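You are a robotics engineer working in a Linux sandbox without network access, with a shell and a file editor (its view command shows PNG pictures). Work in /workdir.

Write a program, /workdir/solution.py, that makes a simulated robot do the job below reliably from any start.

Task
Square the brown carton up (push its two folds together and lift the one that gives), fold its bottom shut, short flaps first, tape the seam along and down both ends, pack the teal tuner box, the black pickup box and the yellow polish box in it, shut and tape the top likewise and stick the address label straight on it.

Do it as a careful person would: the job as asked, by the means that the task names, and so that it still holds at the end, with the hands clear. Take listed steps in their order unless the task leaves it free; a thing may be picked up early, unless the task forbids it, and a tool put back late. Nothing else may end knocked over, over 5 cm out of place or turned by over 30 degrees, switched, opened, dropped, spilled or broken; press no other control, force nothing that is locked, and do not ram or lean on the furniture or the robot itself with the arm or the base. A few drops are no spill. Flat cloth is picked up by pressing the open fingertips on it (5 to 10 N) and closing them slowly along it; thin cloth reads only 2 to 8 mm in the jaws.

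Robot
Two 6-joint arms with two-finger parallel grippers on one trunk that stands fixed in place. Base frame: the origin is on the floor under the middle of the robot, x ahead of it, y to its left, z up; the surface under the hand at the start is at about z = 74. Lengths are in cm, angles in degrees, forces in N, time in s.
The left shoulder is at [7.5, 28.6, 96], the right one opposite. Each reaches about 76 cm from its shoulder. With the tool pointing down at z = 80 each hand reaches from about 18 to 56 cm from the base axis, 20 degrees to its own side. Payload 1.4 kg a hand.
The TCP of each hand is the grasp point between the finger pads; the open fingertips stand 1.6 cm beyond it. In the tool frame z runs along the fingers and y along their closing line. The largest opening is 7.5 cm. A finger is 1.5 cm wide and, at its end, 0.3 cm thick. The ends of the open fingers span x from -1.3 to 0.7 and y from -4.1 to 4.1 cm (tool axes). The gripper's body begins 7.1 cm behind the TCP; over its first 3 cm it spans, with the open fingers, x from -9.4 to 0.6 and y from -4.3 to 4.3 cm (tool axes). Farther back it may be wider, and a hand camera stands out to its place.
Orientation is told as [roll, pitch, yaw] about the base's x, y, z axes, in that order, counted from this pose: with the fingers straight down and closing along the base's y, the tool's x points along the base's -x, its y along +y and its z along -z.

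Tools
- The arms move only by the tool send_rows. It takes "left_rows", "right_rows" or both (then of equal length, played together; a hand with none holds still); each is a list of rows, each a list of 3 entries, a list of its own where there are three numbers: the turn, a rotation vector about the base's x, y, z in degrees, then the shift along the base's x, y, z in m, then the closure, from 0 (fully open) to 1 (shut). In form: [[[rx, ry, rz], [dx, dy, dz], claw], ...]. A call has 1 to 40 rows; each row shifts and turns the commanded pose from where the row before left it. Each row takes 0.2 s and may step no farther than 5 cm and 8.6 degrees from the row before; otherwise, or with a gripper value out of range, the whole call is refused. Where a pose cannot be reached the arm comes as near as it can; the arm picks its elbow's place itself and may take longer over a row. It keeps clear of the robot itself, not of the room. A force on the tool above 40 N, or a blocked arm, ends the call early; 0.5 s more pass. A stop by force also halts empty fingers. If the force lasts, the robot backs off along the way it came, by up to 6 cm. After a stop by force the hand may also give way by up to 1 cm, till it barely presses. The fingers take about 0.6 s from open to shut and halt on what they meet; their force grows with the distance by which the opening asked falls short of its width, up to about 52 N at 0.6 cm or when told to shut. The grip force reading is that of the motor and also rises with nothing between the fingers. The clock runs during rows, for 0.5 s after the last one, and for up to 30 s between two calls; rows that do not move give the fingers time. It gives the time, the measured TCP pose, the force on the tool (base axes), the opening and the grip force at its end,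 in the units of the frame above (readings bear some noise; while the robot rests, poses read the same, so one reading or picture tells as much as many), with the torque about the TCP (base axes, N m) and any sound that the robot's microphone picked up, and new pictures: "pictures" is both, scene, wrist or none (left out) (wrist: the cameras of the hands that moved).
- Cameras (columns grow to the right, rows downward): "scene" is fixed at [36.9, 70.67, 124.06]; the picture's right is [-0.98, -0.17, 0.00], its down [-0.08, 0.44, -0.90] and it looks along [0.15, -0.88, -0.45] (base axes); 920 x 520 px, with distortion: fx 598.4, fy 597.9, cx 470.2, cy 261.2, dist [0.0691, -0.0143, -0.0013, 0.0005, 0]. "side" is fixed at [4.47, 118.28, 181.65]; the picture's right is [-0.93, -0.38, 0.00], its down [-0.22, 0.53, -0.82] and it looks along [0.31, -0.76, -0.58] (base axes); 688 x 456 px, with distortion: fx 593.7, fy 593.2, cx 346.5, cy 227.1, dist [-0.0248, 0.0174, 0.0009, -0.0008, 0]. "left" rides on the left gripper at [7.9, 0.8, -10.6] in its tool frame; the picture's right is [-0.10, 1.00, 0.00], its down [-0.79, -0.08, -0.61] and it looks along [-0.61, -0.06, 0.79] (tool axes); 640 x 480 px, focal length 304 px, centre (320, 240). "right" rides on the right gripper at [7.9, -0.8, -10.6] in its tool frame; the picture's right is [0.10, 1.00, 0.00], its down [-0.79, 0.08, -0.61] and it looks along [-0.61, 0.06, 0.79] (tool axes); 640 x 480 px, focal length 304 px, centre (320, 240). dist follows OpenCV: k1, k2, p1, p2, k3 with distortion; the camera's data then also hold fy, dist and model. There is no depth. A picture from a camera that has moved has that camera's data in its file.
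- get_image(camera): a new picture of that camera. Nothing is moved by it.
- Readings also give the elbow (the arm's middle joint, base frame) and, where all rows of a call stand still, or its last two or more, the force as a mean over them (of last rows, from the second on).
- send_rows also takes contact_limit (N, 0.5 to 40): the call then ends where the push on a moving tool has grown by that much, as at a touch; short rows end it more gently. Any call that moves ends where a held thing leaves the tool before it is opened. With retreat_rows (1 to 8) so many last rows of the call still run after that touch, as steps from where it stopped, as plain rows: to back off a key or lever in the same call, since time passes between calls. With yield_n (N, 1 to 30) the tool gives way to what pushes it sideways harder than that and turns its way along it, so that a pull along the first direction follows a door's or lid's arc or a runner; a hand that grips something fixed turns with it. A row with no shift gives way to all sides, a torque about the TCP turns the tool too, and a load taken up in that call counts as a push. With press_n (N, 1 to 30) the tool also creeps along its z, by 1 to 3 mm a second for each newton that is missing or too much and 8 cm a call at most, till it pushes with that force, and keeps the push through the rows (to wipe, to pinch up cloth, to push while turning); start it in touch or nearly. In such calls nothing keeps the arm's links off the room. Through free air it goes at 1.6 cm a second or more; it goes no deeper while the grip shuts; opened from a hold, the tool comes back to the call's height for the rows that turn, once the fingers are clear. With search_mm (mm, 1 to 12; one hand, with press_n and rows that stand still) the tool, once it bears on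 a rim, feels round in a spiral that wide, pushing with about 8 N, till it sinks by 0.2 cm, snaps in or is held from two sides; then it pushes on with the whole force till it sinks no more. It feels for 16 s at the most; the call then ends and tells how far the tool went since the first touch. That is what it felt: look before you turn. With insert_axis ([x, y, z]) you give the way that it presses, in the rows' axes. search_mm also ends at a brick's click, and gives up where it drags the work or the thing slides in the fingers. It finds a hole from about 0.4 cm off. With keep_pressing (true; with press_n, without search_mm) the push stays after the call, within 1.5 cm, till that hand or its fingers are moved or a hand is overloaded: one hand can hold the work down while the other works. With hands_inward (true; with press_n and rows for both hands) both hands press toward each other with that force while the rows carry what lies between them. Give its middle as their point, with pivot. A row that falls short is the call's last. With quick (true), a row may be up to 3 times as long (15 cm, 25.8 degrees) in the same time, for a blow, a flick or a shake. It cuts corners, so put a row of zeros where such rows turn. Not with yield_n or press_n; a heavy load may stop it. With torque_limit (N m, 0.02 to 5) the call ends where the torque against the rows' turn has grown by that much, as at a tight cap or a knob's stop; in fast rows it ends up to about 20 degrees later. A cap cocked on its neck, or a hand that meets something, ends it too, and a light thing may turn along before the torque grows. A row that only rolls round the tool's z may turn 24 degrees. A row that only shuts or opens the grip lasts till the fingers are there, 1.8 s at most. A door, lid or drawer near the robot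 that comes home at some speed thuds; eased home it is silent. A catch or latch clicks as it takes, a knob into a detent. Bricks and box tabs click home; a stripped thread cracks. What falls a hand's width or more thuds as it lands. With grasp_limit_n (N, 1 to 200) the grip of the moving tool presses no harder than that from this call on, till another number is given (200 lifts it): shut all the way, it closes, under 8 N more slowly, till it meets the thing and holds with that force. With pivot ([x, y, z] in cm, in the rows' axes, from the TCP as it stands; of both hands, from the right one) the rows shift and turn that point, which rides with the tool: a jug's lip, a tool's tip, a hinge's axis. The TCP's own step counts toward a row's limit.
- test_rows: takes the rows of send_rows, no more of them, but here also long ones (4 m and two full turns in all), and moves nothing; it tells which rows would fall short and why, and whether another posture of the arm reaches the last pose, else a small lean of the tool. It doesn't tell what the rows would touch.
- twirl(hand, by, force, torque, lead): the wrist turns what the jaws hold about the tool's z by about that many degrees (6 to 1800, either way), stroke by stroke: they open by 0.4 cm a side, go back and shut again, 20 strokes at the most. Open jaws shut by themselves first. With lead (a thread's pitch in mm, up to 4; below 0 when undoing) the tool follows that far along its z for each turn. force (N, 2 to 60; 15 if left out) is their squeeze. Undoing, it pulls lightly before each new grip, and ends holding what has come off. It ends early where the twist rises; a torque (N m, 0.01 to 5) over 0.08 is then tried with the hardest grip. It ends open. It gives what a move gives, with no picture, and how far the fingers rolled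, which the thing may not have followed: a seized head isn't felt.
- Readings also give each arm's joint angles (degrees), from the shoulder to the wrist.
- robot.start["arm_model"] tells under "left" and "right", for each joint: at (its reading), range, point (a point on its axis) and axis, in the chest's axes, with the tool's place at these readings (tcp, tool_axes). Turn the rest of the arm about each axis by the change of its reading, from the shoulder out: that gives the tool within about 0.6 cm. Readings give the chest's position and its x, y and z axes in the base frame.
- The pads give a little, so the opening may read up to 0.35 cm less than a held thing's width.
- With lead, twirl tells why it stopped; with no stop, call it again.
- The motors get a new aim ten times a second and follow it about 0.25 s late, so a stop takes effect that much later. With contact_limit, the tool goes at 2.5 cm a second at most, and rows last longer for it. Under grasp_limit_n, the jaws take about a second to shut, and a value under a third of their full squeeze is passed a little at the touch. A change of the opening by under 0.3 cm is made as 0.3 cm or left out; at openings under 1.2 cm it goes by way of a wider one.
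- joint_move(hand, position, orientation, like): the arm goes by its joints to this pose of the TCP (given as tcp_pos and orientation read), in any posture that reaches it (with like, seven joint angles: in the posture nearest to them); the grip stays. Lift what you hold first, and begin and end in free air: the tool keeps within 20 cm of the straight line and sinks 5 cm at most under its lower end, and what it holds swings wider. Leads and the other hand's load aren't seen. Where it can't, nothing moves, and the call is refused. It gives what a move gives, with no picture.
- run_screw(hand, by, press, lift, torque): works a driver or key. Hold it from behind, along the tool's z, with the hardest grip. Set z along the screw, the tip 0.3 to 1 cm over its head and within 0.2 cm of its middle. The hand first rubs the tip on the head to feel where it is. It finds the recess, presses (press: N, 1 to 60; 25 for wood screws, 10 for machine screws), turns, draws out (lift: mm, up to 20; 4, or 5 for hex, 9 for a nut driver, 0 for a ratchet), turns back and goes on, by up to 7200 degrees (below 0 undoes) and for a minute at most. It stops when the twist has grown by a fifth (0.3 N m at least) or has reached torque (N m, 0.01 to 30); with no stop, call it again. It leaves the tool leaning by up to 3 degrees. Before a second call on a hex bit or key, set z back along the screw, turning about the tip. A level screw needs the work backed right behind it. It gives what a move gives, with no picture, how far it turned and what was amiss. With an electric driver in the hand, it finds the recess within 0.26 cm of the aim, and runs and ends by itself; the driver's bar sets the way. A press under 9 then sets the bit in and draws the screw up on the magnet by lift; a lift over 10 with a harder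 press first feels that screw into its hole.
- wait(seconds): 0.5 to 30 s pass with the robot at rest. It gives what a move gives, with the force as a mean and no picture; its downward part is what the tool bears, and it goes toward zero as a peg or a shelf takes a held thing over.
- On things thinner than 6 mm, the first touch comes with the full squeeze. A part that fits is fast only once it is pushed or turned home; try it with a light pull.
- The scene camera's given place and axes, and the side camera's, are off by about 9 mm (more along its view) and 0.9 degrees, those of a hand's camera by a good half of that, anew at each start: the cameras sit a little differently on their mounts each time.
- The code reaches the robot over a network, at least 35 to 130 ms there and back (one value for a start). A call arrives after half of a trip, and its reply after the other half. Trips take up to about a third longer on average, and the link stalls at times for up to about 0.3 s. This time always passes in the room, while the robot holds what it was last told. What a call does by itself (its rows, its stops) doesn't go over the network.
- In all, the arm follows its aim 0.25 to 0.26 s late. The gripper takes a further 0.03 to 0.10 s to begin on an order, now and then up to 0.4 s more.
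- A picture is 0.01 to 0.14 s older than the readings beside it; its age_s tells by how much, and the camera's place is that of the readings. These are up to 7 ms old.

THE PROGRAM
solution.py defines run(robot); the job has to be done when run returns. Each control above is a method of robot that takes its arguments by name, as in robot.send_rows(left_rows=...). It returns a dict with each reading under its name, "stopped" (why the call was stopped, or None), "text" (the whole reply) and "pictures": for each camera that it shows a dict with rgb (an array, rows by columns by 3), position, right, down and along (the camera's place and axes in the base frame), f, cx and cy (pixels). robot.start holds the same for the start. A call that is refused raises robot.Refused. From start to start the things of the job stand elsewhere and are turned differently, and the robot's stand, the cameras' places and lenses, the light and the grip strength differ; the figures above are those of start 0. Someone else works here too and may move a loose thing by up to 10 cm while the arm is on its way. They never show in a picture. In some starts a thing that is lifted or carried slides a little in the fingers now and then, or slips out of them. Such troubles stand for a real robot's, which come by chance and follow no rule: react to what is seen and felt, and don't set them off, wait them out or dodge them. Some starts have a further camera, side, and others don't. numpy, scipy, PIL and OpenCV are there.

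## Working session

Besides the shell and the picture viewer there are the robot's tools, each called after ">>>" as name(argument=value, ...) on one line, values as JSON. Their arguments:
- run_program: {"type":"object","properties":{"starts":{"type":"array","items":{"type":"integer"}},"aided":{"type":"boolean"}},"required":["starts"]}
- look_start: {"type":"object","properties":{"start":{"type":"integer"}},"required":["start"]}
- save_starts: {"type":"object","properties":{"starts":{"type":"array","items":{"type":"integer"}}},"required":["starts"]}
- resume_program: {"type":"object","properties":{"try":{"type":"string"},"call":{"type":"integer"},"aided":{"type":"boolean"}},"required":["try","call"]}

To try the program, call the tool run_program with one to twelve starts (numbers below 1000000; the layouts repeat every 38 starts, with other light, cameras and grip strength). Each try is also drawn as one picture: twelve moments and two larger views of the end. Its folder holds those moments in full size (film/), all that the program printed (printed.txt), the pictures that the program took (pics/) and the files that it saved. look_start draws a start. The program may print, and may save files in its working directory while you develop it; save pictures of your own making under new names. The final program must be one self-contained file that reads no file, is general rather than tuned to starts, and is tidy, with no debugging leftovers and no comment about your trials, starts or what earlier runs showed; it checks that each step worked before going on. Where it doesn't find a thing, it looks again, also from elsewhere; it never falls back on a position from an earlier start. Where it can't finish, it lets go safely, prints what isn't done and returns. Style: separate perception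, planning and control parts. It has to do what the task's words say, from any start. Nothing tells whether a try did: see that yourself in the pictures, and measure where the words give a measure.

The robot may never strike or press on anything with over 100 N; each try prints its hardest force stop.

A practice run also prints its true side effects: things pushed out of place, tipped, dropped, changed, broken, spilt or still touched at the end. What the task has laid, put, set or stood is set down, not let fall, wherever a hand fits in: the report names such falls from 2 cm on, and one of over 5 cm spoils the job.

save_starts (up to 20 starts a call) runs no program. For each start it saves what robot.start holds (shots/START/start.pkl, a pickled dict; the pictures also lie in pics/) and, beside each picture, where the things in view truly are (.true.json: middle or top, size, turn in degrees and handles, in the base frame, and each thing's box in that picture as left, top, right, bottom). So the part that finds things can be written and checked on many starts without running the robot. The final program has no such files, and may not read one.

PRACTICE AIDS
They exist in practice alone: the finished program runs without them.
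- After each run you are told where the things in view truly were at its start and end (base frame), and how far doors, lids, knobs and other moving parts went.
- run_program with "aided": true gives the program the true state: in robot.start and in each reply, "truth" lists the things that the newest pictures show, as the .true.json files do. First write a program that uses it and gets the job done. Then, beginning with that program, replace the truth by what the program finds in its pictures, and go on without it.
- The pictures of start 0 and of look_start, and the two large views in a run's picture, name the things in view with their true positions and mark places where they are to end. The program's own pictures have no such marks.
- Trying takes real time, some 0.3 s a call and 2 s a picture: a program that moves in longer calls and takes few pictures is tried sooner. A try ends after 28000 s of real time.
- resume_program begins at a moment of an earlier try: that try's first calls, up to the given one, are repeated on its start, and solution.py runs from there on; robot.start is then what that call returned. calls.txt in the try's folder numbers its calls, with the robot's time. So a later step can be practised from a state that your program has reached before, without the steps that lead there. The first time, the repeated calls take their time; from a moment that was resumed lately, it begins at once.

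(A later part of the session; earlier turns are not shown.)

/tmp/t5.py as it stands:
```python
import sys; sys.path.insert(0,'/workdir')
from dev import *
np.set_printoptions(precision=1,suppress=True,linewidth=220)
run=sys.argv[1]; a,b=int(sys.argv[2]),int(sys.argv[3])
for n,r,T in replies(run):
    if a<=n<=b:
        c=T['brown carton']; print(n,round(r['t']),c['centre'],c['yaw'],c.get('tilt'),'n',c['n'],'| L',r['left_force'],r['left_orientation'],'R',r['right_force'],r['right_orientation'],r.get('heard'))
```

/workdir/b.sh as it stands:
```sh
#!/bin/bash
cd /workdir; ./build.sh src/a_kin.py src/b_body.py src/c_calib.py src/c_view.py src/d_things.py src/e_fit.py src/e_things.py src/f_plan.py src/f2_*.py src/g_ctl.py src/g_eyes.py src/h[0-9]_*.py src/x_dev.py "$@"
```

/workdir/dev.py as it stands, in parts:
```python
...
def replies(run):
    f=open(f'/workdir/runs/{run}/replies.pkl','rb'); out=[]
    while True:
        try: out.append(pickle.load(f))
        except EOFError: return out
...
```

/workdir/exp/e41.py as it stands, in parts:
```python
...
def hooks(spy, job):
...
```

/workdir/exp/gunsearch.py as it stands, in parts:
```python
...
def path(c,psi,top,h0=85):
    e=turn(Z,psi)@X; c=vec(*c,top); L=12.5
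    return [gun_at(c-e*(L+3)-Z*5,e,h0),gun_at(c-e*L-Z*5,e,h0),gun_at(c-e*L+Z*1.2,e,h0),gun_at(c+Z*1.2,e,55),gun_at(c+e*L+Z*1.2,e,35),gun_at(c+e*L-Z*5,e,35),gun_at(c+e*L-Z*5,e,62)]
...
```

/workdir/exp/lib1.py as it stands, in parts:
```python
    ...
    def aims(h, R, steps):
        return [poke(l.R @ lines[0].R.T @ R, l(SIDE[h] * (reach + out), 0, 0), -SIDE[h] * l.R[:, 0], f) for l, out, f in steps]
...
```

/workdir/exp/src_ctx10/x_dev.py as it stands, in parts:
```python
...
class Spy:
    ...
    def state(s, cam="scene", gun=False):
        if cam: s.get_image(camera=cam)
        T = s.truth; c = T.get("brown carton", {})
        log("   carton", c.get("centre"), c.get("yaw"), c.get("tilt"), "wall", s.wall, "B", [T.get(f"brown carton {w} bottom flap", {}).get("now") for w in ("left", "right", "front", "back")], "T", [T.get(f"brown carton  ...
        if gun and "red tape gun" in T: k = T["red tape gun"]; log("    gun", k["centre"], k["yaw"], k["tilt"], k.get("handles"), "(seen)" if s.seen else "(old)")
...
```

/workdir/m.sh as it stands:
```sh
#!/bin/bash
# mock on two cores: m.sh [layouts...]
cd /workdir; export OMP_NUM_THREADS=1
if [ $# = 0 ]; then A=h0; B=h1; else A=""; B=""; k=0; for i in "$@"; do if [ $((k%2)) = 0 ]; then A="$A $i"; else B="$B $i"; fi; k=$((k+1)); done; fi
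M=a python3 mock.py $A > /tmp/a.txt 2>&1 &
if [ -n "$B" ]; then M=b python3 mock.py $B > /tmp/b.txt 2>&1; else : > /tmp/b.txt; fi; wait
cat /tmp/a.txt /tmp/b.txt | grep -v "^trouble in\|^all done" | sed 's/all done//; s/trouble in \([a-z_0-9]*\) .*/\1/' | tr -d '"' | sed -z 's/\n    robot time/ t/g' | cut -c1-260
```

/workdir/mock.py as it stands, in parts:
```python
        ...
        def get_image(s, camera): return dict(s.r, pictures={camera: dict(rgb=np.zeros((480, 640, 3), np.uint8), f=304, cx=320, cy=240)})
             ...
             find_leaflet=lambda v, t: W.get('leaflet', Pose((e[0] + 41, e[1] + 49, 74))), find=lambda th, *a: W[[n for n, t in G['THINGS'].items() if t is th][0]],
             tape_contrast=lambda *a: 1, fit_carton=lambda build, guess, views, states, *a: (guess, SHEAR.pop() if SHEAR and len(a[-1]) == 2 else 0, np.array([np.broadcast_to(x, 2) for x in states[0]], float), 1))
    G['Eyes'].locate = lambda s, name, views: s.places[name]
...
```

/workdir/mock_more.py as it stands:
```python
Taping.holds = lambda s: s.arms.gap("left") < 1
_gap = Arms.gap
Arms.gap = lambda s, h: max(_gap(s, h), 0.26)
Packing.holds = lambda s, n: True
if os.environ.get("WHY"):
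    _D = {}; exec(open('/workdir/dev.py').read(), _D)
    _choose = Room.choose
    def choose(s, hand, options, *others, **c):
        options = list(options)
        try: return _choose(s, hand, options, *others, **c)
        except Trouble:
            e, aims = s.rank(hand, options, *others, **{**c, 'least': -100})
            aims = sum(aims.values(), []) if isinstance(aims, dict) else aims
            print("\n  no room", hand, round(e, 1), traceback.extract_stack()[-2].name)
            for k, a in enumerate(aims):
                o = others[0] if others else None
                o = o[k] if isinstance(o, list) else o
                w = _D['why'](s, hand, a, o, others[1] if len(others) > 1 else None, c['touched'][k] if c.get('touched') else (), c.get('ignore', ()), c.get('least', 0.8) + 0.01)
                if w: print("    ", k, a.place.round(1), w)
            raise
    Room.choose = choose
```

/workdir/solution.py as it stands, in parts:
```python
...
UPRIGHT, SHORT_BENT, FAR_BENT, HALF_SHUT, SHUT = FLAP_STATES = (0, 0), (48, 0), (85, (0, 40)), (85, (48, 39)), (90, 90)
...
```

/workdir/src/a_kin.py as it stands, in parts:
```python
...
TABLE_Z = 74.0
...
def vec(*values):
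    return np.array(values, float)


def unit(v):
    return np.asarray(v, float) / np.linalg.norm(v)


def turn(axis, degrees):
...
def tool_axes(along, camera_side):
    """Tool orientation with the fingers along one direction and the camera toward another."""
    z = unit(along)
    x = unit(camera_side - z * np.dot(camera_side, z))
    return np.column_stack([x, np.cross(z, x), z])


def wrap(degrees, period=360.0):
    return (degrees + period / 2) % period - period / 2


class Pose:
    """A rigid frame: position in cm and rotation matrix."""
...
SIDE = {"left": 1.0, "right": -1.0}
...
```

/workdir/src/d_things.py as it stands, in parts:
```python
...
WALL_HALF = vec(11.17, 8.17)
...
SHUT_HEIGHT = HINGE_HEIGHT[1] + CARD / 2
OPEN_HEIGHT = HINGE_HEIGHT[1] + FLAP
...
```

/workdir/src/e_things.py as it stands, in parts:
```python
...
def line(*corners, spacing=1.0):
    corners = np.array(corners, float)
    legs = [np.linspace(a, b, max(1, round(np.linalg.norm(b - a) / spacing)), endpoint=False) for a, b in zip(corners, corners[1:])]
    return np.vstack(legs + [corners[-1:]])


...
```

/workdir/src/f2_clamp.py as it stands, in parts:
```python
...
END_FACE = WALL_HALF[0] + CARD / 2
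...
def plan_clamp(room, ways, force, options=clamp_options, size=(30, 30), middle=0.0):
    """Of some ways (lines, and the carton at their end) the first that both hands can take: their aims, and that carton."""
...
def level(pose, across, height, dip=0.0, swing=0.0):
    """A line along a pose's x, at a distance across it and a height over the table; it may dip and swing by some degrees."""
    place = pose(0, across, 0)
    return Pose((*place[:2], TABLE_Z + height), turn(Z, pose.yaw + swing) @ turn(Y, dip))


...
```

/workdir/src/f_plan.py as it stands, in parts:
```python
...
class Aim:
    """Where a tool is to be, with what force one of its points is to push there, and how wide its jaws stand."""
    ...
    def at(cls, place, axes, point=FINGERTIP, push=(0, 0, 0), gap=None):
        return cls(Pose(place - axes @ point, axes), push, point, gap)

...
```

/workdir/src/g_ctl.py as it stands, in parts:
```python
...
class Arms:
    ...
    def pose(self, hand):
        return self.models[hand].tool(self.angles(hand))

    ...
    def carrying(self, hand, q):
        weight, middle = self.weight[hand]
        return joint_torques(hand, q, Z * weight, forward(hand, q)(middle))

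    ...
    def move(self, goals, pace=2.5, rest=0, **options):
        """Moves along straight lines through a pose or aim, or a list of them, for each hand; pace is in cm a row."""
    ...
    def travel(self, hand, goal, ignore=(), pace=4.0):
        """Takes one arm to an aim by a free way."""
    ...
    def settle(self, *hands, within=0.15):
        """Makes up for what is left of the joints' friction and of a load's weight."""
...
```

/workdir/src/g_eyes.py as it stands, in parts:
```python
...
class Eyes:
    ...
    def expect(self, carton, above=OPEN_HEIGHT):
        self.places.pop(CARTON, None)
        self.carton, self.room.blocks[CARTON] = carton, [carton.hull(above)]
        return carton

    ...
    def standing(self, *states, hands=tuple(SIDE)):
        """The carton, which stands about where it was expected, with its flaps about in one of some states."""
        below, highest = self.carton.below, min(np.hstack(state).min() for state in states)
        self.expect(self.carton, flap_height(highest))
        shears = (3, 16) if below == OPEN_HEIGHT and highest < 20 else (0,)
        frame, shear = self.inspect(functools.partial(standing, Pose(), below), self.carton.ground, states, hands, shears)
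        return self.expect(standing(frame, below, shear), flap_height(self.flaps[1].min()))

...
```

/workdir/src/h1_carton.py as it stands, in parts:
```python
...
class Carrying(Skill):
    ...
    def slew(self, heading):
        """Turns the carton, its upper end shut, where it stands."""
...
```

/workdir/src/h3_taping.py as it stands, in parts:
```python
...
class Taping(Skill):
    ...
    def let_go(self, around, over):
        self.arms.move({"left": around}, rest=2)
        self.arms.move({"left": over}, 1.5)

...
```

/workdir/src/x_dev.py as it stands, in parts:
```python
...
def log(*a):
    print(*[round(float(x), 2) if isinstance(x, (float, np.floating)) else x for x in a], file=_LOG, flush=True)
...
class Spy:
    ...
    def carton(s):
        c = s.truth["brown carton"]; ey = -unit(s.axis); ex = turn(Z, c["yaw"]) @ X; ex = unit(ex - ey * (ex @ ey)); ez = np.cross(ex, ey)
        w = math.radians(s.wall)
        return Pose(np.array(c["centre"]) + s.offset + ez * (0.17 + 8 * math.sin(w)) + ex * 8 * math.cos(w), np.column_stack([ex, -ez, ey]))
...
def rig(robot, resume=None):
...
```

```bash
cd /workdir && sed -i "s/tape_contrast=lambda \*a: 1/tape_contrasts=lambda *a: np.ones(15)/" mock.py && cat > exp/e46.py <<'E'
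FACINGS = [(0.27,0.75,0.6),(0.45,0.65,0.61),(0.05,0.8,0.6),(0.3,0.55,0.78),(0,0.6,0.8),(0.45,0.45,0.77),(0.37,0,0.93),(0.48,0,0.88),(0.25,0.35,0.9),(0.1,0.45,0.89),
           (-0.3,0.55,0.78),(-0.4,0,0.92),(0.3,0.85,0.43),(0.6,0.5,0.62),(-0.25,0.75,0.6),(0.8,0,0.6),(0.59,0,0.81)]
def facing_options(f, hand, stations):
    inward = -SIDE[hand] * X
    for sy, side in itertools.product((1, -1), range(0, 360, 10)):
        g = unit(vec(f[0], sy * f[1], f[2]))
        axes = turn(X, side) @ tool_axes(inward, Z) @ tool_axes(g, X).T
        corner = vec(0.7 if f[0] >= 0 else -1.3, 0.25 * np.sign(g[1]), 1.6)
        yield 0, [Aim.at(line(-inward * (END_FACE + out)), line.R @ axes, corner, line.R @ inward * force, 0.0) for line, out, force, share in stations]
def trial(spy, job, f):
    arms, K = job.arms, job.eyes.carton
    lines = [level(K.pose, 0, 11.0), level(K.pose, 0, 13.0), level(K.pose, 0, 11.0)]
    try: aims, _ = plan_clamp(job.room, [(lines, K)], 12.0, functools.partial(facing_options, f), (2 * WALL_HALF[1] + 1, 20))
    except Trouble: return log("  FACING", f, "no room")
    go = lambda part, pace: arms.move({hand: aims[hand][part] for hand in SIDE}, pace)
    for hand in SIDE: arms.travel(hand, aims[hand][0])
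    go(1, 1.2); arms.settle(*SIDE, within=0.3); go(slice(2, 4), 0.4); go(4, 0.7)
    spy.get_image(camera="scene"); C = spy.carton() if spy.wall else K.pose
    log("  FACING", f, "real", *[np.round(10 * unit(aims[h][3].push) @ arms.pose(h).R) for h in SIDE], "rise L R", *[round(C(s * 11.3 * np.sign(C.R[:, 0] @ K.pose.R[:, 0]), 0, 0)[2] - 87.1, 1) for s in (1, -1)], "tilt", round(math.degrees(math.acos(min(1, abs(C.R[2, 2]))))))
    go(5, 0.7); go(slice(6, None), 0.7)
    spy.get_image(camera="scene")
    if spy.wall: C = spy.carton(); job.eyes.expect(standing(Pose((*C.p[:2], TABLE_Z), turn(Z, K.pose.yaw + wrap(C.yaw - K.pose.yaw, 180))), OPEN_HEIGHT), SHUT_HEIGHT)
def run(robot):
    spy, job = rig(robot, "086_start14/turn_over"); hooks(spy, job)
    if type(robot).__name__ == "Robot" and hasattr(robot, "P"): spy.wall = None; spy.take = lambda r: None
    for turn_first in (False, True):
        if turn_first: job.carrying.slew(88)
        for f in FACINGS:
            try: trial(spy, job, f)
            except Trouble as e: log("  FACING", f, e); job.let_go()
E
./b.sh exp/e41.py exp/e46.py; ./m.sh 14; grep FACING /tmp/mocka/log14.txt
```

```text
14     robot time 371 cpu 18 []
  FACING (0.27, 0.75, 0.6) real [3. 8. 6.] [3. 8. 6.] rise L R 0.1 0.1 tilt 0
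  FACING (0.45, 0.65, 0.61) real [5. 7. 6.] [ 5. -7.  6.] rise L R 0.1 0.1 tilt 0
  FACING (0.05, 0.8, 0.6) real [ 0. -8.  6.] [0. 8. 6.] rise L R 0.1 0.1 tilt 0
  FACING (0.3, 0.55, 0.78) no room
  FACING (0, 0.6, 0.8) no room
  FACING (0.45, 0.45, 0.77) no room
  FACING (0.37, 0, 0.93) no room
  FACING (0.48, 0, 0.88) no room
  FACING (0.25, 0.35, 0.9) no room
  FACING (0.1, 0.45, 0.89) no room
  FACING (-0.3, 0.55, 0.78) no room
  FACING (-0.4, 0, 0.92) no room
  FACING (0.3, 0.85, 0.43) real [ 3. -9.  4.] [3. 9. 4.] rise L R 0.1 0.1 tilt 0
  FACING (0.6, 0.5, 0.62) real [6. 5. 6.] [ 6. -5.  6.] rise L R 0.1 0.1 tilt 0
  FACING (-0.25, 0.75, 0.6) real [-3. -8.  6.] [-3.  8.  6.] rise L R 0.1 0.1 tilt 0
  FACING (0.8, 0, 0.6) no room
  FACING (0.59, 0, 0.81) no room
  FACING (0.27, 0.75, 0.6) real [ 3. -8.  6.] [3. 8. 6.] rise L R 0.1 0.1 tilt 0
  FACING (0.45, 0.65, 0.61) real [ 5. -7.  6.] [5. 7. 6.] rise L R 0.1 0.1 tilt 0
  FACING (0.05, 0.8, 0.6) real [ 0. -8.  6.] [0. 8. 6.] rise L R 0.1 0.1 tilt 0
  FACING (0.3, 0.55, 0.78) real [ 3. -5.  8.] [3. 5. 8.] rise L R 0.1 0.1 tilt 0
  FACING (0, 0.6, 0.8) real [ 0. -6.  8.] [-0.  6.  8.] rise L R 0.1 0.1 tilt 0
  FACING (0.45, 0.45, 0.77) real [ 5. -5.  8.] [5. 5. 8.] rise L R 0.1 0.1 tilt 0
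  FACING (0.37, 0, 0.93) real [4. 0. 9.] [4. 0. 9.] rise L R 0.1 0.1 tilt 0
  FACING (0.48, 0, 0.88) real [5. 0. 9.] [5. 0. 9.] rise L R 0.1 0.1 tilt 0
  FACING (0.25, 0.35, 0.9) real [ 3. -4.  9.] [3. 4. 9.] rise L R 0.1 0.1 tilt 0
  FACING (0.1, 0.45, 0.89) real [ 1. -4.  9.] [1. 4. 9.] rise L R 0.1 0.1 tilt 0
  FACING (-0.3, 0.55, 0.78) real [-3. -5.  8.] [-3.  5.  8.] rise L R 0.1 0.1 tilt 0
  FACING (-0.4, 0, 0.92) real [-4. -0.  9.] [-4. -0.  9.] rise L R 0.1 0.1 tilt 0
  FACING (0.3, 0.85, 0.43) real [ 3. -9.  4.] [3. 9. 4.] rise L R 0.1 0.1 tilt 0
  FACING (0.6, 0.5, 0.62) real [ 6. -5.  6.] [6. 5. 6.] rise L R 0.1 0.1 tilt 0
  FACING (-0.25, 0.75, 0.6) real [-3. -8.  6.] [-3.  8.  6.] rise L R 0.1 0.1 tilt 0
  FACING (0.8, 0, 0.6) real [8. 0. 6.] [8. 0. 6.] rise L R 0.1 0.1 tilt 0
  FACING (0.59, 0, 0.81) real [6. 0. 8.] [6. 0. 8.] rise L R 0.1 0.1 tilt 0
```

>>> resume_program(try="runs/086_start14", call=220, aided=true)

```text
start 14: the program ran to its end; ended at 879 s after 237 calls; force stops 0; side effects: none; picture: runs/087_start14/film.png
truly, at the start (base frame, cm): brown carton middle [47.8, 10.9, 74.2], turned -115.0 degrees; teal tuner box middle [43.5, -26.5, 76.0], turned -91.0 degrees; brown carton inside top [43.8, 12.8, 82.3], turned -115.0 degrees; black pickup box middle [33.6, -26.1, 75.7], turned -97.0 degrees; yellow polish box middle [52.6, -26.4, 75.7], turned 72.0 degrees; address label middle [63.3, -31.3, 81.5], turned -107.0 degrees; brown carton right wall middle [39.7, -6.3, 74.5], turned to 2.0 degrees (shut 90.0, open 0.0); brown carton back bottom flap middle [32.7, 0.3, 75.1], turned to 0.0 degrees (shut 90.0, open 0.0); brown carton front bottom flap middle [39.5, 14.8, 74.2], turned to 0.0 degrees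 (shut 90.0, open 0.0); brown carton left bottom flap middle [41.2, 17.3, 74.8], turned to 0.0 degrees (shut 90.0, open 0.0); brown carton right top flap middle [47.6, -10.1, 74.5], turned to -0.0 degrees (shut 90.0, open 0.0); brown carton back wall middle [41.0, -3.6, 75.1], turned to 178.0 degrees (shut 90.0, open 0.0); brown carton right bottom flap middle [31.8, -2.6, 74.5], turned to -0.0 degrees (shut 90.0, open 0.0); brown carton back top flap middle [49.2, -7.5, 75.1], turned to 0.0 degrees (shut 90.0, open 0.0); brown carton left wall middle [49.1, 13.6, 74.8], turned to 2.0 degrees (shut 90.0, open 0.0); brown carton front top flap middle [56.1, 7.0, 74.2], turned to 0.0 degrees (shut 90.0, open 0.0)
truly, at the end (base frame, cm): brown carton middle [33.0, -0.7, 87.1], turned -93.0 degrees; teal tuner box middle [43.5, -26.5, 76.0], turned -91.0 degrees; brown carton inside top [41.1, -1.1, 91.6], turned -93.0 degrees; black pickup box middle [33.6, -26.1, 75.7], turned -97.0 degrees; yellow polish box middle [52.6, -26.4, 75.7], turned 72.0 degrees; address label middle [63.3, -31.3, 81.5], turned -107.0 degrees; brown carton left wall middle [41.7, 10.0, 87.1], turned to 89.4 degrees (shut 90.0, open 0.0); brown carton right wall middle [40.6, -12.3, 87.1], turned to 89.4 degrees (shut 90.0, open 0.0); brown carton left top flap middle [41.7, 10.0, 78.4], turned to 0.0 degrees (shut 90.0, open 0.0); brown carton right top flap middle [40.6, -12.3, 78.4], turned to -0.0 degrees (shut 90.0, open 0.0); brown carton left bottom flap middle [41.5, 5.9, 91.8], turned to 89.7 degrees (shut 90.0, open 0.0); brown carton right bottom flap middle [40.8, -8.3, 91.8], turned to 89.7 degrees (shut 90.0, open 0.0); brown carton back wall middle [49.3, -1.7, 87.1], turned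 to 90.6 degrees (shut 90.0, open 0.0); brown carton back bottom flap middle [45.3, -1.5, 92.3], turned to 89.4 degrees (shut 90.0, open 0.0); brown carton front bottom flap middle [37.0, -0.9, 92.2], turned to 89.7 degrees (shut 90.0, open 0.0); red tape gun middle [33.6, 25.2, 76.9], turned 53.0 degrees
truly, parts that move: brown carton right wall turns from 90 (shut) to 0 (open) degrees: 2 at the start, 2 to 89.5 on the way, 89.4 at the end; brown carton back bottom flap turns from 90 (shut) to 0 (open) degrees: 0 at the start, 0 to 90.3 on the way, 89.4 at the end; brown carton front bottom flap turns from 90 (shut) to 0 (open) degrees: 0 at the start, 0 to 90.3 on the way, 89.7 at the end; brown carton left bottom flap turns from 90 (shut) to 0 (open) degrees: 0 at the start, 0 to 90 on the way, 89.7 at the end; brown carton right top flap turns from 90 (shut) to 0 (open) degrees: -0 at the start, -0 to -0 on the way, -0 at the end; brown carton back wall turns from 90 (shut) to 0 (open) degrees: 178 at the start, 90.5 to 178 on the way, 90.6 at the end; brown carton right bottom flap turns from 90 (shut) to 0 (open) degrees: -0 at the start, -0 to 90 on the way, 89.7 at the end; brown carton back top flap turns from 90 (shut) to 0 (open) degrees: 0 at the start, 0 to 0 on the way, 0 at the end
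```

```bash
cd /workdir && grep "FACING\|MISHAP\|stopped" runs/087_start14/log.txt | grep -v "no room" | cut -c1-150
```

```text
  FACING (0.27, 0.75, 0.6) real [3. 7. 6.] [3. 7. 6.] rise L R 0.1 0.1 tilt 0
  FACING (0.45, 0.65, 0.61) real [4. 6. 6.] [ 4. -7.  6.] rise L R 0.1 0.1 tilt 0
  FACING (0.05, 0.8, 0.6) real [ 1. -8.  6.] [1. 8. 6.] rise L R 0.1 0.1 tilt 0
  FACING (0.3, 0.85, 0.43) real [ 3. -8.  5.] [3. 8. 4.] rise L R 0.1 0.1 tilt 0
  FACING (0.6, 0.5, 0.62) real [6. 5. 6.] [ 6. -5.  6.] rise L R 0.1 0.1 tilt 0
  FACING (-0.25, 0.75, 0.6) real [-2. -7.  6.] [-2.  8.  6.] rise L R 0.1 0.1 tilt 0
  FACING (0.27, 0.75, 0.6) real [ 3. -7.  6.] [3. 7. 6.] rise L R 0.1 0.1 tilt 0
  FACING (0.45, 0.65, 0.61) real [ 4. -6.  6.] [4. 6. 6.] rise L R 0.1 0.1 tilt 0
  FACING (0.05, 0.8, 0.6) real [ 1. -8.  6.] [0. 8. 6.] rise L R 0.1 0.1 tilt 0
  FACING (0.3, 0.55, 0.78) real [ 3. -5.  8.] [3. 5. 8.] rise L R 0.1 0.1 tilt 0
  FACING (0, 0.6, 0.8) real [ 0. -6.  8.] [0. 6. 8.] rise L R 0.1 0.1 tilt 0
  FACING (0.45, 0.45, 0.77) real [ 4. -4.  8.] [4. 4. 8.] rise L R 0.1 0.1 tilt 0
  FACING (0.37, 0, 0.93) real [4. 0. 9.] [ 4. -0.  9.] rise L R 0.1 0.1 tilt 0
  FACING (0.48, 0, 0.88) real [ 5. -0.  9.] [5. 0. 9.] rise L R 0.1 0.1 tilt 0
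  FACING (0.25, 0.35, 0.9) real [ 2. -3.  9.] [2. 3. 9.] rise L R 0.1 0.1 tilt 0
  FACING (0.1, 0.45, 0.89) real [ 1. -4.  9.] [1. 4. 9.] rise L R 0.1 0.1 tilt 0
  FACING (-0.3, 0.55, 0.78) real [-3. -5.  8.] [-3.  5.  8.] rise L R 0.1 0.1 tilt 0
  FACING (-0.4, 0, 0.92) real [-4.  0.  9.] [-4. -0.  9.] rise L R 0.1 0.1 tilt 0
  FACING (0.3, 0.85, 0.43) real [ 3. -8.  4.] [3. 8. 5.] rise L R 0.1 0.1 tilt 0
  FACING (0.6, 0.5, 0.62) real [ 6. -5.  6.] [6. 5. 6.] rise L R 0.1 0.1 tilt 0
  FACING (-0.25, 0.75, 0.6) real [-2. -7.  6.] [-3.  7.  6.] rise L R 0.1 0.1 tilt 0
  FACING (0.8, 0, 0.6) real [8. 0. 6.] [ 8. -0.  6.] rise L R 0.1 0.1 tilt 0
  FACING (0.59, 0, 0.81) real [6. 0. 8.] [6. 0. 8.] rise L R 0.1 0.1 tilt 0
```

```bash
cd /workdir
head -24 runs/087_start14/log.txt | cut -c1-200; python3 /tmp/t5.py 087_start14 222 232; grep -n "CLAMP_FORCE *=" runs/064*/solution.py; head -3 runs/064*/calls.txt | cut -c1-200
```

```text
   clamp [3. 8. 6.] [3. 8. 6.] -> [42.2 -1.2] 36 cpu 0.1
#221 t462 l [53.6  6.7 84.2] F6 g0.0 w None 
#222 t466 r [31.5 -9.7 85.3] F2 g0.0 w None 
#223 t467 l [52.1  5.9 83.9] F6 g0.0 r [32.6 -8.9 85.1] F3 g0.0 w None 
#224 t468 l [52.5  6.  84.2] F5 g0.0 r [32.7 -9.2 85.1] F3 g0.0 w None 
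#225 t470 l [51.7  5.5 84. ] F10 g0.0 r [33.7 -8.5 85.8] F7 g0.0 w None 
#226 t472 l [51.6  5.6 86.1] F8 g0.0 r [33.7 -8.6 87.8] F8 g0.0 w None 
  FACING (0.27, 0.75, 0.6) real [3. 7. 6.] [3. 7. 6.] rise L R 0.1 0.1 tilt 0
#228 t473 l [51.7  5.5 84.2] F4 g0.0 r [33.8 -8.6 85.8] F8 g0.0 w None 
#229 t475 l [53.8  7.1 84.4] F6 g0.0 r [ 31.5 -10.3  85.1] F3 g0.0 w None 
   clamp [5. 7. 6.] [ 5. -7.  6.] -> [42.2 -1.2] 36 cpu 0.09
#231 t477 l [53.8  6.8 84.1] F2 g0.0 w None 
#232 t486 r [30.2 -8.6 85.5] F2 g0.0 w None 
#233 t487 l [52.6  5.8 84.1] F7 g0.0 r [31.5 -7.5 85.3] F3 g0.0 w None 
#234 t488 r [31.8 -7.9 85.2] F2 g0.0 w None 
#235 t490 l [51.8  5.3 84.2] F6 g0.0 r [32.6 -7.7 85.5] F6 g0.0 w None 
#236 t491 l [51.7  5.4 86. ] F12 g0.0 r [32.7 -7.8 87.2] F9 g0.0 w None 
  FACING (0.45, 0.65, 0.61) real [4. 6. 6.] [ 4. -7.  6.] rise L R 0.1 0.1 tilt 0
#238 t493 l [51.8  5.3 84.2] F12 g0.0 r [32.7 -7.8 85.4] F9 g0.0 w None 
#239 t495 l [53.9  6.8 84.3] F6 g0.0 r [30.2 -8.7 85.1] F2 g0.0 w None 
   clamp [ 0. -8.  6.] [0. 8. 6.] -> [42.2 -1.2] 36 cpu 0.13
#241 t501 l [53.9  6.3 85.6] F5 g0.0 w None 
#242 t508 r [31.5 -9.9 85.3] F2 g0.0 w None 
#243 t509 l [52.5  5.5 85.7] F5 g0.0 r [33.  -9.  85.2] F3 g0.0 w None 
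222 466 [37.6, 5.5, 87.1] -144.0 90 n 0 | L [-3.5, 0.0, 1.5] [-27.7, 70.7, 58.1] R [0.1, -0.2, 1.8] [42.8, -8.6, -70.5] None
223 467 [37.6, 5.5, 87.1] -144.0 90 n 0 | L [5.2, 1.2, -2.0] [-26.8, 71.1, 59.0] R [-2.2, -1.5, -0.4] [42.5, -8.8, -70.3] None
224 468 [37.6, 5.5, 87.1] -144.0 90 n 0 | L [-4.5, -0.6, 1.8] [-27.5, 71.0, 58.4] R [0.9, 2.9, -0.2] [42.5, -8.8, -70.3] None
225 470 [37.6, 5.5, 87.1] -144.0 90 n 0 | L [9.3, 4.3, -0.6] [-28.0, 71.4, 57.2] R [-4.4, -4.3, -2.8] [44.5, -8.1, -70.8] None
226 472 [37.6, 5.5, 87.1] -144.0 90 n 0 | L [6.7, 3.4, -3.8] [-27.2, 71.5, 58.0] R [-6.2, -4.9, -2.9] [44.3, -8.2, -70.9] None
228 473 [37.6, 5.5, 87.1] -144.0 90 n 0 | L [1.2, 3.6, 1.7] [-26.9, 71.6, 58.2] R [-6.3, -4.6, 2.4] [44.3, -8.2, -71.0] None
229 475 [37.6, 5.5, 87.1] -144.0 90 n 0 | L [-5.2, -1.9, 1.7] [-28.1, 70.9, 57.5] R [2.2, 2.5, -0.5] [42.6, -8.8, -70.2] None
231 477 [37.6, 5.5, 87.1] -144.0 90 n 0 | L [-2.4, -0.4, 0.0] [-52.3, 61.6, 30.5] R [1.1, 1.4, -1.1] [42.6, -8.8, -70.2] None
232 486 [37.6, 5.5, 87.1] -144.0 90 n 0 | L [-1.6, -0.5, 0.6] [-52.5, 61.4, 30.3] R [-1.0, -1.0, 1.3] [-54.2, -16.9, 154.5] None
687:CLAMP_FORCE = 9.0
1 2.8 s send_rows
2 4.0 s send_rows
3 5.1 s send_rows
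```

```bash
cd /workdir && sed -n '/^class Arms/,/def move/p' runs/064*/solution.py | grep -n "def commands_for" -A16; grep -n "JOINT_STIFFNESS *=\|JOINT_GIVE *=\|GEAR_GIVE *=" runs/064*/solution.py src/*.py; tail -5 runs/087_start14/calls.txt | cut -c1-300
```

```text
44:    def commands_for(self, hand, track):
45-        """The poses to command so that the soft, rubbing joints follow a list of aims."""
46-        commands, last = [self.command[hand]], self.models[hand].readings(self.aim[hand].pose)
47-        for aim in track:
48-            q = self.models[hand].readings(aim.pose)
49-            if q is None or last is None:
50-                raise Trouble(f"a place is out of the {hand} arm's reach")
51-            self.lag[hand], last = np.clip(self.lag[hand] + q - last, -JOINT_LAG, JOINT_LAG), q
52-            torques = joint_torques(hand, q, aim.push, forward(hand, q)(aim.point)) + self.carrying(hand, q)
53-            q = q + torques * JOINT_GIVE + self.lag[hand] + self.trim[hand] - JOINT_DROOP
54-            if min((q - JOINT_LOW).min(), (JOINT_HIGH - q).min()) < 0.5:
55-                raise Trouble(f"a place is out of the {hand} arm's reach")
56-            commands.append(forward(hand, q))
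57-        return commands
58-
59-    def play(self, tracks, **options):
60-        """Plays lists of aims, one aim a row. Returns whether all rows ran."""
runs/064_start35/solution.py:241:GEAR_GIVE = vec(0.0, 0.03, 0.03, 0.28, 0.22, 0.0)
runs/064_start35/solution.py:853:JOINT_STIFFNESS = vec(330, 380, 400, 18, 11.5, 11.5)
runs/064_start35/solution.py:854:JOINT_GIVE = np.degrees(1 / JOINT_STIFFNESS) + GEAR_GIVE
src/c_calib.py:9:GEAR_GIVE = vec(0.0, 0.03, 0.03, 0.28, 0.22, 0.0)
src/f_plan.py:5:JOINT_STIFFNESS = vec(330, 380, 400, 18, 11.5, 11.5)
src/f_plan.py:6:JOINT_GIVE = np.degrees(1 / JOINT_STIFFNESS) + GEAR_GIVE
453 875.4 s send_rows
454 875.6 s get_image
455 876.8 s send_rows
456 879.1 s send_rows
457 879.2 s get_image
```

```bash
cd /workdir && cat > /tmp/t7.py <<'E'
import sys,re; sys.path.insert(0,'/workdir')
from dev import *
np.set_printoptions(precision=1,suppress=True,linewidth=220)
R={n:r for n,r,T in replies('087_start14')}
last=None
for l in open('/workdir/runs/087_start14/log.txt'):
    if l.startswith('#'): last=int(l[1:].split()[0])
    if 'FACING' in l and 'real' in l:
        T={t['name']:t for t in R[last].get('truth') or []}
        c=T.get('brown carton',{})
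        print(last,l.split('real')[0].strip(), 'front',c.get('centre'),c.get('yaw'),c.get('tilt'),'| L/R wall z',*[T.get(f'brown carton {w} wall',{}).get('centre',[0,0,None])[2] for w in ('left','right')], '| flaps', *[T.get(f'brown carton {w} bottom flap',{}).get('centre',[0,0,None])[2] for w in ('left','right')])
E
python3 /tmp/t7.py
```

```text
226 FACING (0.27, 0.75, 0.6) front [37.6, 5.6, 89.3] -143.0 90 | L/R wall z 89.1 89.4 | flaps 93.8 94.0
236 FACING (0.45, 0.65, 0.61) front [37.4, 5.3, 89.0] -142.0 90 | L/R wall z 88.9 89.0 | flaps 93.6 93.7
245 FACING (0.05, 0.8, 0.6) front [37.3, 5.2, 89.1] -142.0 90 | L/R wall z 89.1 89.0 | flaps 93.8 93.7
255 FACING (0.3, 0.85, 0.43) front [37.0, 5.3, 89.1] -141.0 91 | L/R wall z 88.9 89.2 | flaps 93.6 93.8
264 FACING (0.6, 0.5, 0.62) front [37.1, 5.1, 88.9] -140.0 90 | L/R wall z 89.0 88.8 | flaps 93.7 93.5
275 FACING (-0.25, 0.75, 0.6) front [37.2, 5.0, 89.0] -140.0 91 | L/R wall z 89.1 88.7 | flaps 93.7 93.4
297 FACING (0.27, 0.75, 0.6) front [34.2, -0.6, 89.0] -93.0 90 | L/R wall z 88.9 88.9 | flaps 93.6 93.6
306 FACING (0.45, 0.65, 0.61) front [34.0, -0.5, 89.0] -93.0 91 | L/R wall z 88.8 88.9 | flaps 93.5 93.6
316 FACING (0.05, 0.8, 0.6) front [34.0, -0.5, 89.0] -94.0 90 | L/R wall z 89.0 89.0 | flaps 93.7 93.7
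326 FACING (0.3, 0.55, 0.78) front [33.9, -0.5, 89.1] -95.0 90 | L/R wall z 89.0 89.1 | flaps 93.7 93.8
336 FACING (0, 0.6, 0.8) front [33.9, -0.7, 89.1] -93.0 90 | L/R wall z 89.0 89.1 | flaps 93.7 93.8
346 FACING (0.45, 0.45, 0.77) front [33.7, -0.6, 89.1] -94.0 91 | L/R wall z 89.0 89.0 | flaps 93.7 93.7
355 FACING (0.37, 0, 0.93) front [33.8, -0.5, 88.9] -94.0 90 | L/R wall z 88.8 89.0 | flaps 93.6 93.7
365 FACING (0.48, 0, 0.88) front [34.0, -0.7, 87.1] -93.0 90 | L/R wall z 87.1 87.1 | flaps 91.8 91.8
375 FACING (0.25, 0.35, 0.9) front [33.7, -0.7, 89.2] -93.0 90 | L/R wall z 89.1 89.1 | flaps 93.8 93.8
385 FACING (0.1, 0.45, 0.89) front [33.7, -0.5, 89.1] -94.0 90 | L/R wall z 89.2 89.1 | flaps 93.9 93.8
395 FACING (-0.3, 0.55, 0.78) front [33.6, -0.4, 89.1] -94.0 90 | L/R wall z 89.4 88.9 | flaps 94.0 93.6
404 FACING (-0.4, 0, 0.92) front [33.5, -0.5, 89.1] -94.0 90 | L/R wall z 89.2 88.9 | flaps 93.8 93.6
415 FACING (0.3, 0.85, 0.43) front [33.3, -0.3, 89.1] -94.0 90 | L/R wall z 89.2 88.9 | flaps 93.9 93.7
424 FACING (0.6, 0.5, 0.62) front [32.8, -0.4, 86.8] -94.0 76 | L/R wall z 88.7 88.8 | flaps 93.3 93.3
434 FACING (-0.25, 0.75, 0.6) front [33.0, -0.4, 89.1] -94.0 90 | L/R wall z 89.2 89.1 | flaps 93.9 93.8
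443 FACING (0.8, 0, 0.6) front [33.0, -0.5, 87.1] -93.0 90 | L/R wall z 87.1 87.1 | flaps 91.8 91.8
453 FACING (0.59, 0, 0.81) front [33.0, -0.6, 87.1] -93.0 90 | L/R wall z 87.1 87.1 | flaps 91.8 91.8
```

```bash
cd /workdir
cat src/d_things.py; sed -n '/^def fit_carton/,/^def tape_places/p' src/e_things.py; grep -n "^UPRIGHT\|^FLAP_STATES\|^SHUT\b\|^HALF_SHUT" src/*.py; grep -h "SEEN" runs/07[6-9]*/log.txt runs/08*/log.txt | sed 's/.*\] agree/agree/' | awk '{print $2}' | sort -n | uniq -c | tr '\n' ';'
```

```text
# ---------------------------------------------------------------- the things' shapes

CARTON, GUN, LABEL = "brown carton", "tape gun", "address label"
CARD = 0.34
FLAP = 8.1
WALL_HALF = vec(11.17, 8.17)
HINGE_HEIGHT = (4.7, 5.1)
SHUT_HEIGHT = HINGE_HEIGHT[1] + CARD / 2
OPEN_HEIGHT = HINGE_HEIGHT[1] + FLAP
UPRIGHT, SHORT_BENT, FAR_BENT, HALF_SHUT, SHUT = FLAP_STATES = (0, 0), (48, 0), (85, (0, 40)), (85, (48, 39)), (90, 90)
LEFT_FOLD, CREASE, RIGHT_FOLD = -11.0, 11.0, 27.0
FLAT_CARTON = Block(Pose(((LEFT_FOLD + RIGHT_FOLD) / 2, 0, 0.6)), (RIGHT_FOLD - LEFT_FOLD, 2 * OPEN_HEIGHT, 1.2))


class Carton:
    """The opened carton. Its frame lies in the middle of the walls, x along the seam and z toward the upper end.
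    With shear, the long wall on the side of y is ahead of the other."""

    def __init__(self, pose, shear=0.0, below=OPEN_HEIGHT):
        self.pose, self.shear, self.below = pose, shear, below

    @property
    def ground(self):
        return self.pose @ Pose(-Z * self.below)

    def faced(self):
        """The same standing carton, its frame turned so that x leads away from the robot and to the left."""
        return Carton(self.pose @ Pose(R=turn(Z, 180 * (abs(wrap(self.pose.yaw - 75)) > 90))), self.shear, self.below)

    def wall(self, axis, side):
        """Frame in the middle of a wall, y upward and z out of it. Axis 0 has the short walls."""
        skew = turn(Z, -self.shear)
        middle, out = (X * side * WALL_HALF[0], skew @ X * side) if axis == 0 else (skew @ Y * side * WALL_HALF[1], Y * side)
        return self.pose @ Pose(middle, np.column_stack([np.cross(Z, out), Z, out]))

    def flap(self, axis, side, angle):
        """Frame on an upper flap's hinge, y along the flap and z out of its outer face."""
        return self.wall(axis, side) @ Pose(Y * HINGE_HEIGHT[axis], turn(X, -angle))

    def flap_block(self, axis, side, angle):
        return Block(self.flap(axis, side, angle) @ Pose((0, FLAP / 2, 0)), (2 * WALL_HALF[1 - axis] - 2 * CARD, FLAP, CARD))

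    def wall_block(self, axis, side):
        """A wall, with its lower flap while that is open."""
        low = min(self.below, HINGE_HEIGHT[axis] + FLAP)
        return Block(self.wall(axis, side) @ Pose(Y * (HINGE_HEIGHT[axis] - low) / 2), (2 * WALL_HALF[1 - axis], HINGE_HEIGHT[axis] + low, CARD))

    def blocks(self, short=0.0, long=0.0):
        """Walls and upper flaps, these folded in by the given angles (one for both, or one for each side)."""
        return [block for axis, angles in enumerate((short, long)) for side, angle in zip((1, -1), np.broadcast_to(angles, 2))
                for block in (self.wall_block(axis, side), self.flap_block(axis, side, angle))]

    def hull(self, above=OPEN_HEIGHT):
        size = 2 * WALL_HALF + CARD + (2 * WALL_HALF[1] * abs(math.sin(math.radians(self.shear))), 0)
        return Block(self.pose @ Pose((0, 0, (above - self.below) / 2)), (*size, above + self.below))


def flap_height(angle):
    """How high over the carton's middle a long flap reaches."""
    return SHUT_HEIGHT + FLAP * max(0, math.cos(math.radians(angle)))


def standing(frame, below, shear=0.0):
    """The carton as it stands on a level frame."""
    return Carton(frame @ Pose(Z * below), shear, below)


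def lying(frame, shear=0.0):
    """The carton as it lies on its front wall, its middle over a level frame. Its bottom is the upper end."""
    return Carton(frame @ Pose(Z * (WALL_HALF[1] * math.cos(math.radians(shear)) + CARD / 2), turn(X, 90)), shear)


ROLL = vec(3.7, 0.9, 0.0)
ROLLER = vec(14.15, -5.05, 0.0)
ROLLER_RADIUS = 1.2
GUN_WIDTH = 5.8
GUN_WEIGHT = 3.0
GUN_MIDDLE = vec(0.5, -1.0, 0.0)
HANDLE_Y = -1.7
GUN_BALLS = np.array([(*(ROLL + turn(Z, a) @ X * 3.3 + Z * z), 2.1) for a in range(0, 360, 45) for z in (-1, 1)]
                     + [(x, HANDLE_Y, 0, 1.7) for x in (-14, -11.5, -9, -6.5, -4)]
                     + [(x, y, z, 1.3) for x, y in ((14.15, -5.05), (12.7, -2.8), (10.5, -4)) for z in (-1.6, 1.6)])
GUN_BLOCKS = [Drum(Pose(ROLL - Z * 0.2), (10.8, 10.8, 5.4)), Block(Pose((11.8, -3.6, -0.2)), (7.2, 5.4, 5.4)),
              Block(Pose((2, -2.5, -2.4)), (12, 5, 1)), Block(Pose((-8.7, HANDLE_Y, 0)), (13, 2.1, 3.0))]

BOXES = {"teal tuner box": vec(11.0, 5.5, 4.0), "black pickup box": vec(11.5, 5.0, 3.5), "yellow polish box": vec(8.5, 4.0, 3.5)}
LABEL_SIZE = vec(11.4, 7.6, 0.02)
LABEL_HEIGHT = 7.5
FEEDER = Block(Pose((2.8, 0, -3.8)), (10.8, 11.6, 7.4))
LEAFLET = Block(Pose(R=turn(Y, 30)) @ Pose((0.2, 0, 15.4)), (0.4, 42, 30))
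def fit_carton(build, guess, views, states, screens, reach, swing, shears):
    """Fits the carton that build makes for each shear, with its flaps in any of some states.
    Returns its level frame, shear and flaps, and how well the views bear them out."""
    def fit(shear, flaps):
        return Fit(carton_shape(build(shear), *flaps), views, screens)

    def first(shear, flaps):
        return *fit(shear, flaps).polish(fit(shear, flaps).search(guess, reach, swing)), shear, flaps

    _, pose, shear, flaps = max(itertools.starmap(first, itertools.product(shears, states)), key=lambda item: item[0])
    for step in (4, 0, 2, 1) if len(shears) > 1 else (0,):
        if not step:
            flaps = fit_flaps(build(shear), pose, views, flaps, screens)
        _, pose, shear = max(((*fit(near, flaps).polish(pose, ((0, 0.25), (0, 0.1))), near) for near in {shear, shear - step, shear + step}),
                             key=lambda item: item[0])
    return pose, shear, flaps, fit(shear, flaps).agreement(pose)[0]


def tape_places(carton):
src/d_things.py:12:UPRIGHT, SHORT_BENT, FAR_BENT, HALF_SHUT, SHUT = FLAP_STATES = (0, 0), (48, 0), (85, (0, 40)), (85, (48, 39)), (90, 90)
      2 -0.02;      2 -0.01;      1 [35.4;      1 [35.5;      1 [37.7;      1 [37.8;      1 [38.4;      1 [38.5;      1 [38.6;      2 [38.7;      1 [38.8;      1 [39.5;      1 [40.2;      1 [40.5;      1 [40.7;      1 [40.9;      1 [41.2;      1 [41.5;      1 [41.7;      1 [42.;      1 [42.4;      1 [42.7;      1 [43.3;      1 [43.6;      4 [44.;      1 [45.5;      2 [47.;      1 [50.9;      1 0.04;      1 0.08;      1 0.13;      1 0.14;      1 0.15;      3 0.16;      7 0.17;      5 0.18;      7 0.19;      3 0.2;      7 0.21;     13 0.22;     12 0.23;      8 0.24;      5 0.25;      3 0.26;      6 0.27;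      1 0.28;      2 0.29;      1 0.31;      1 0.32;
```

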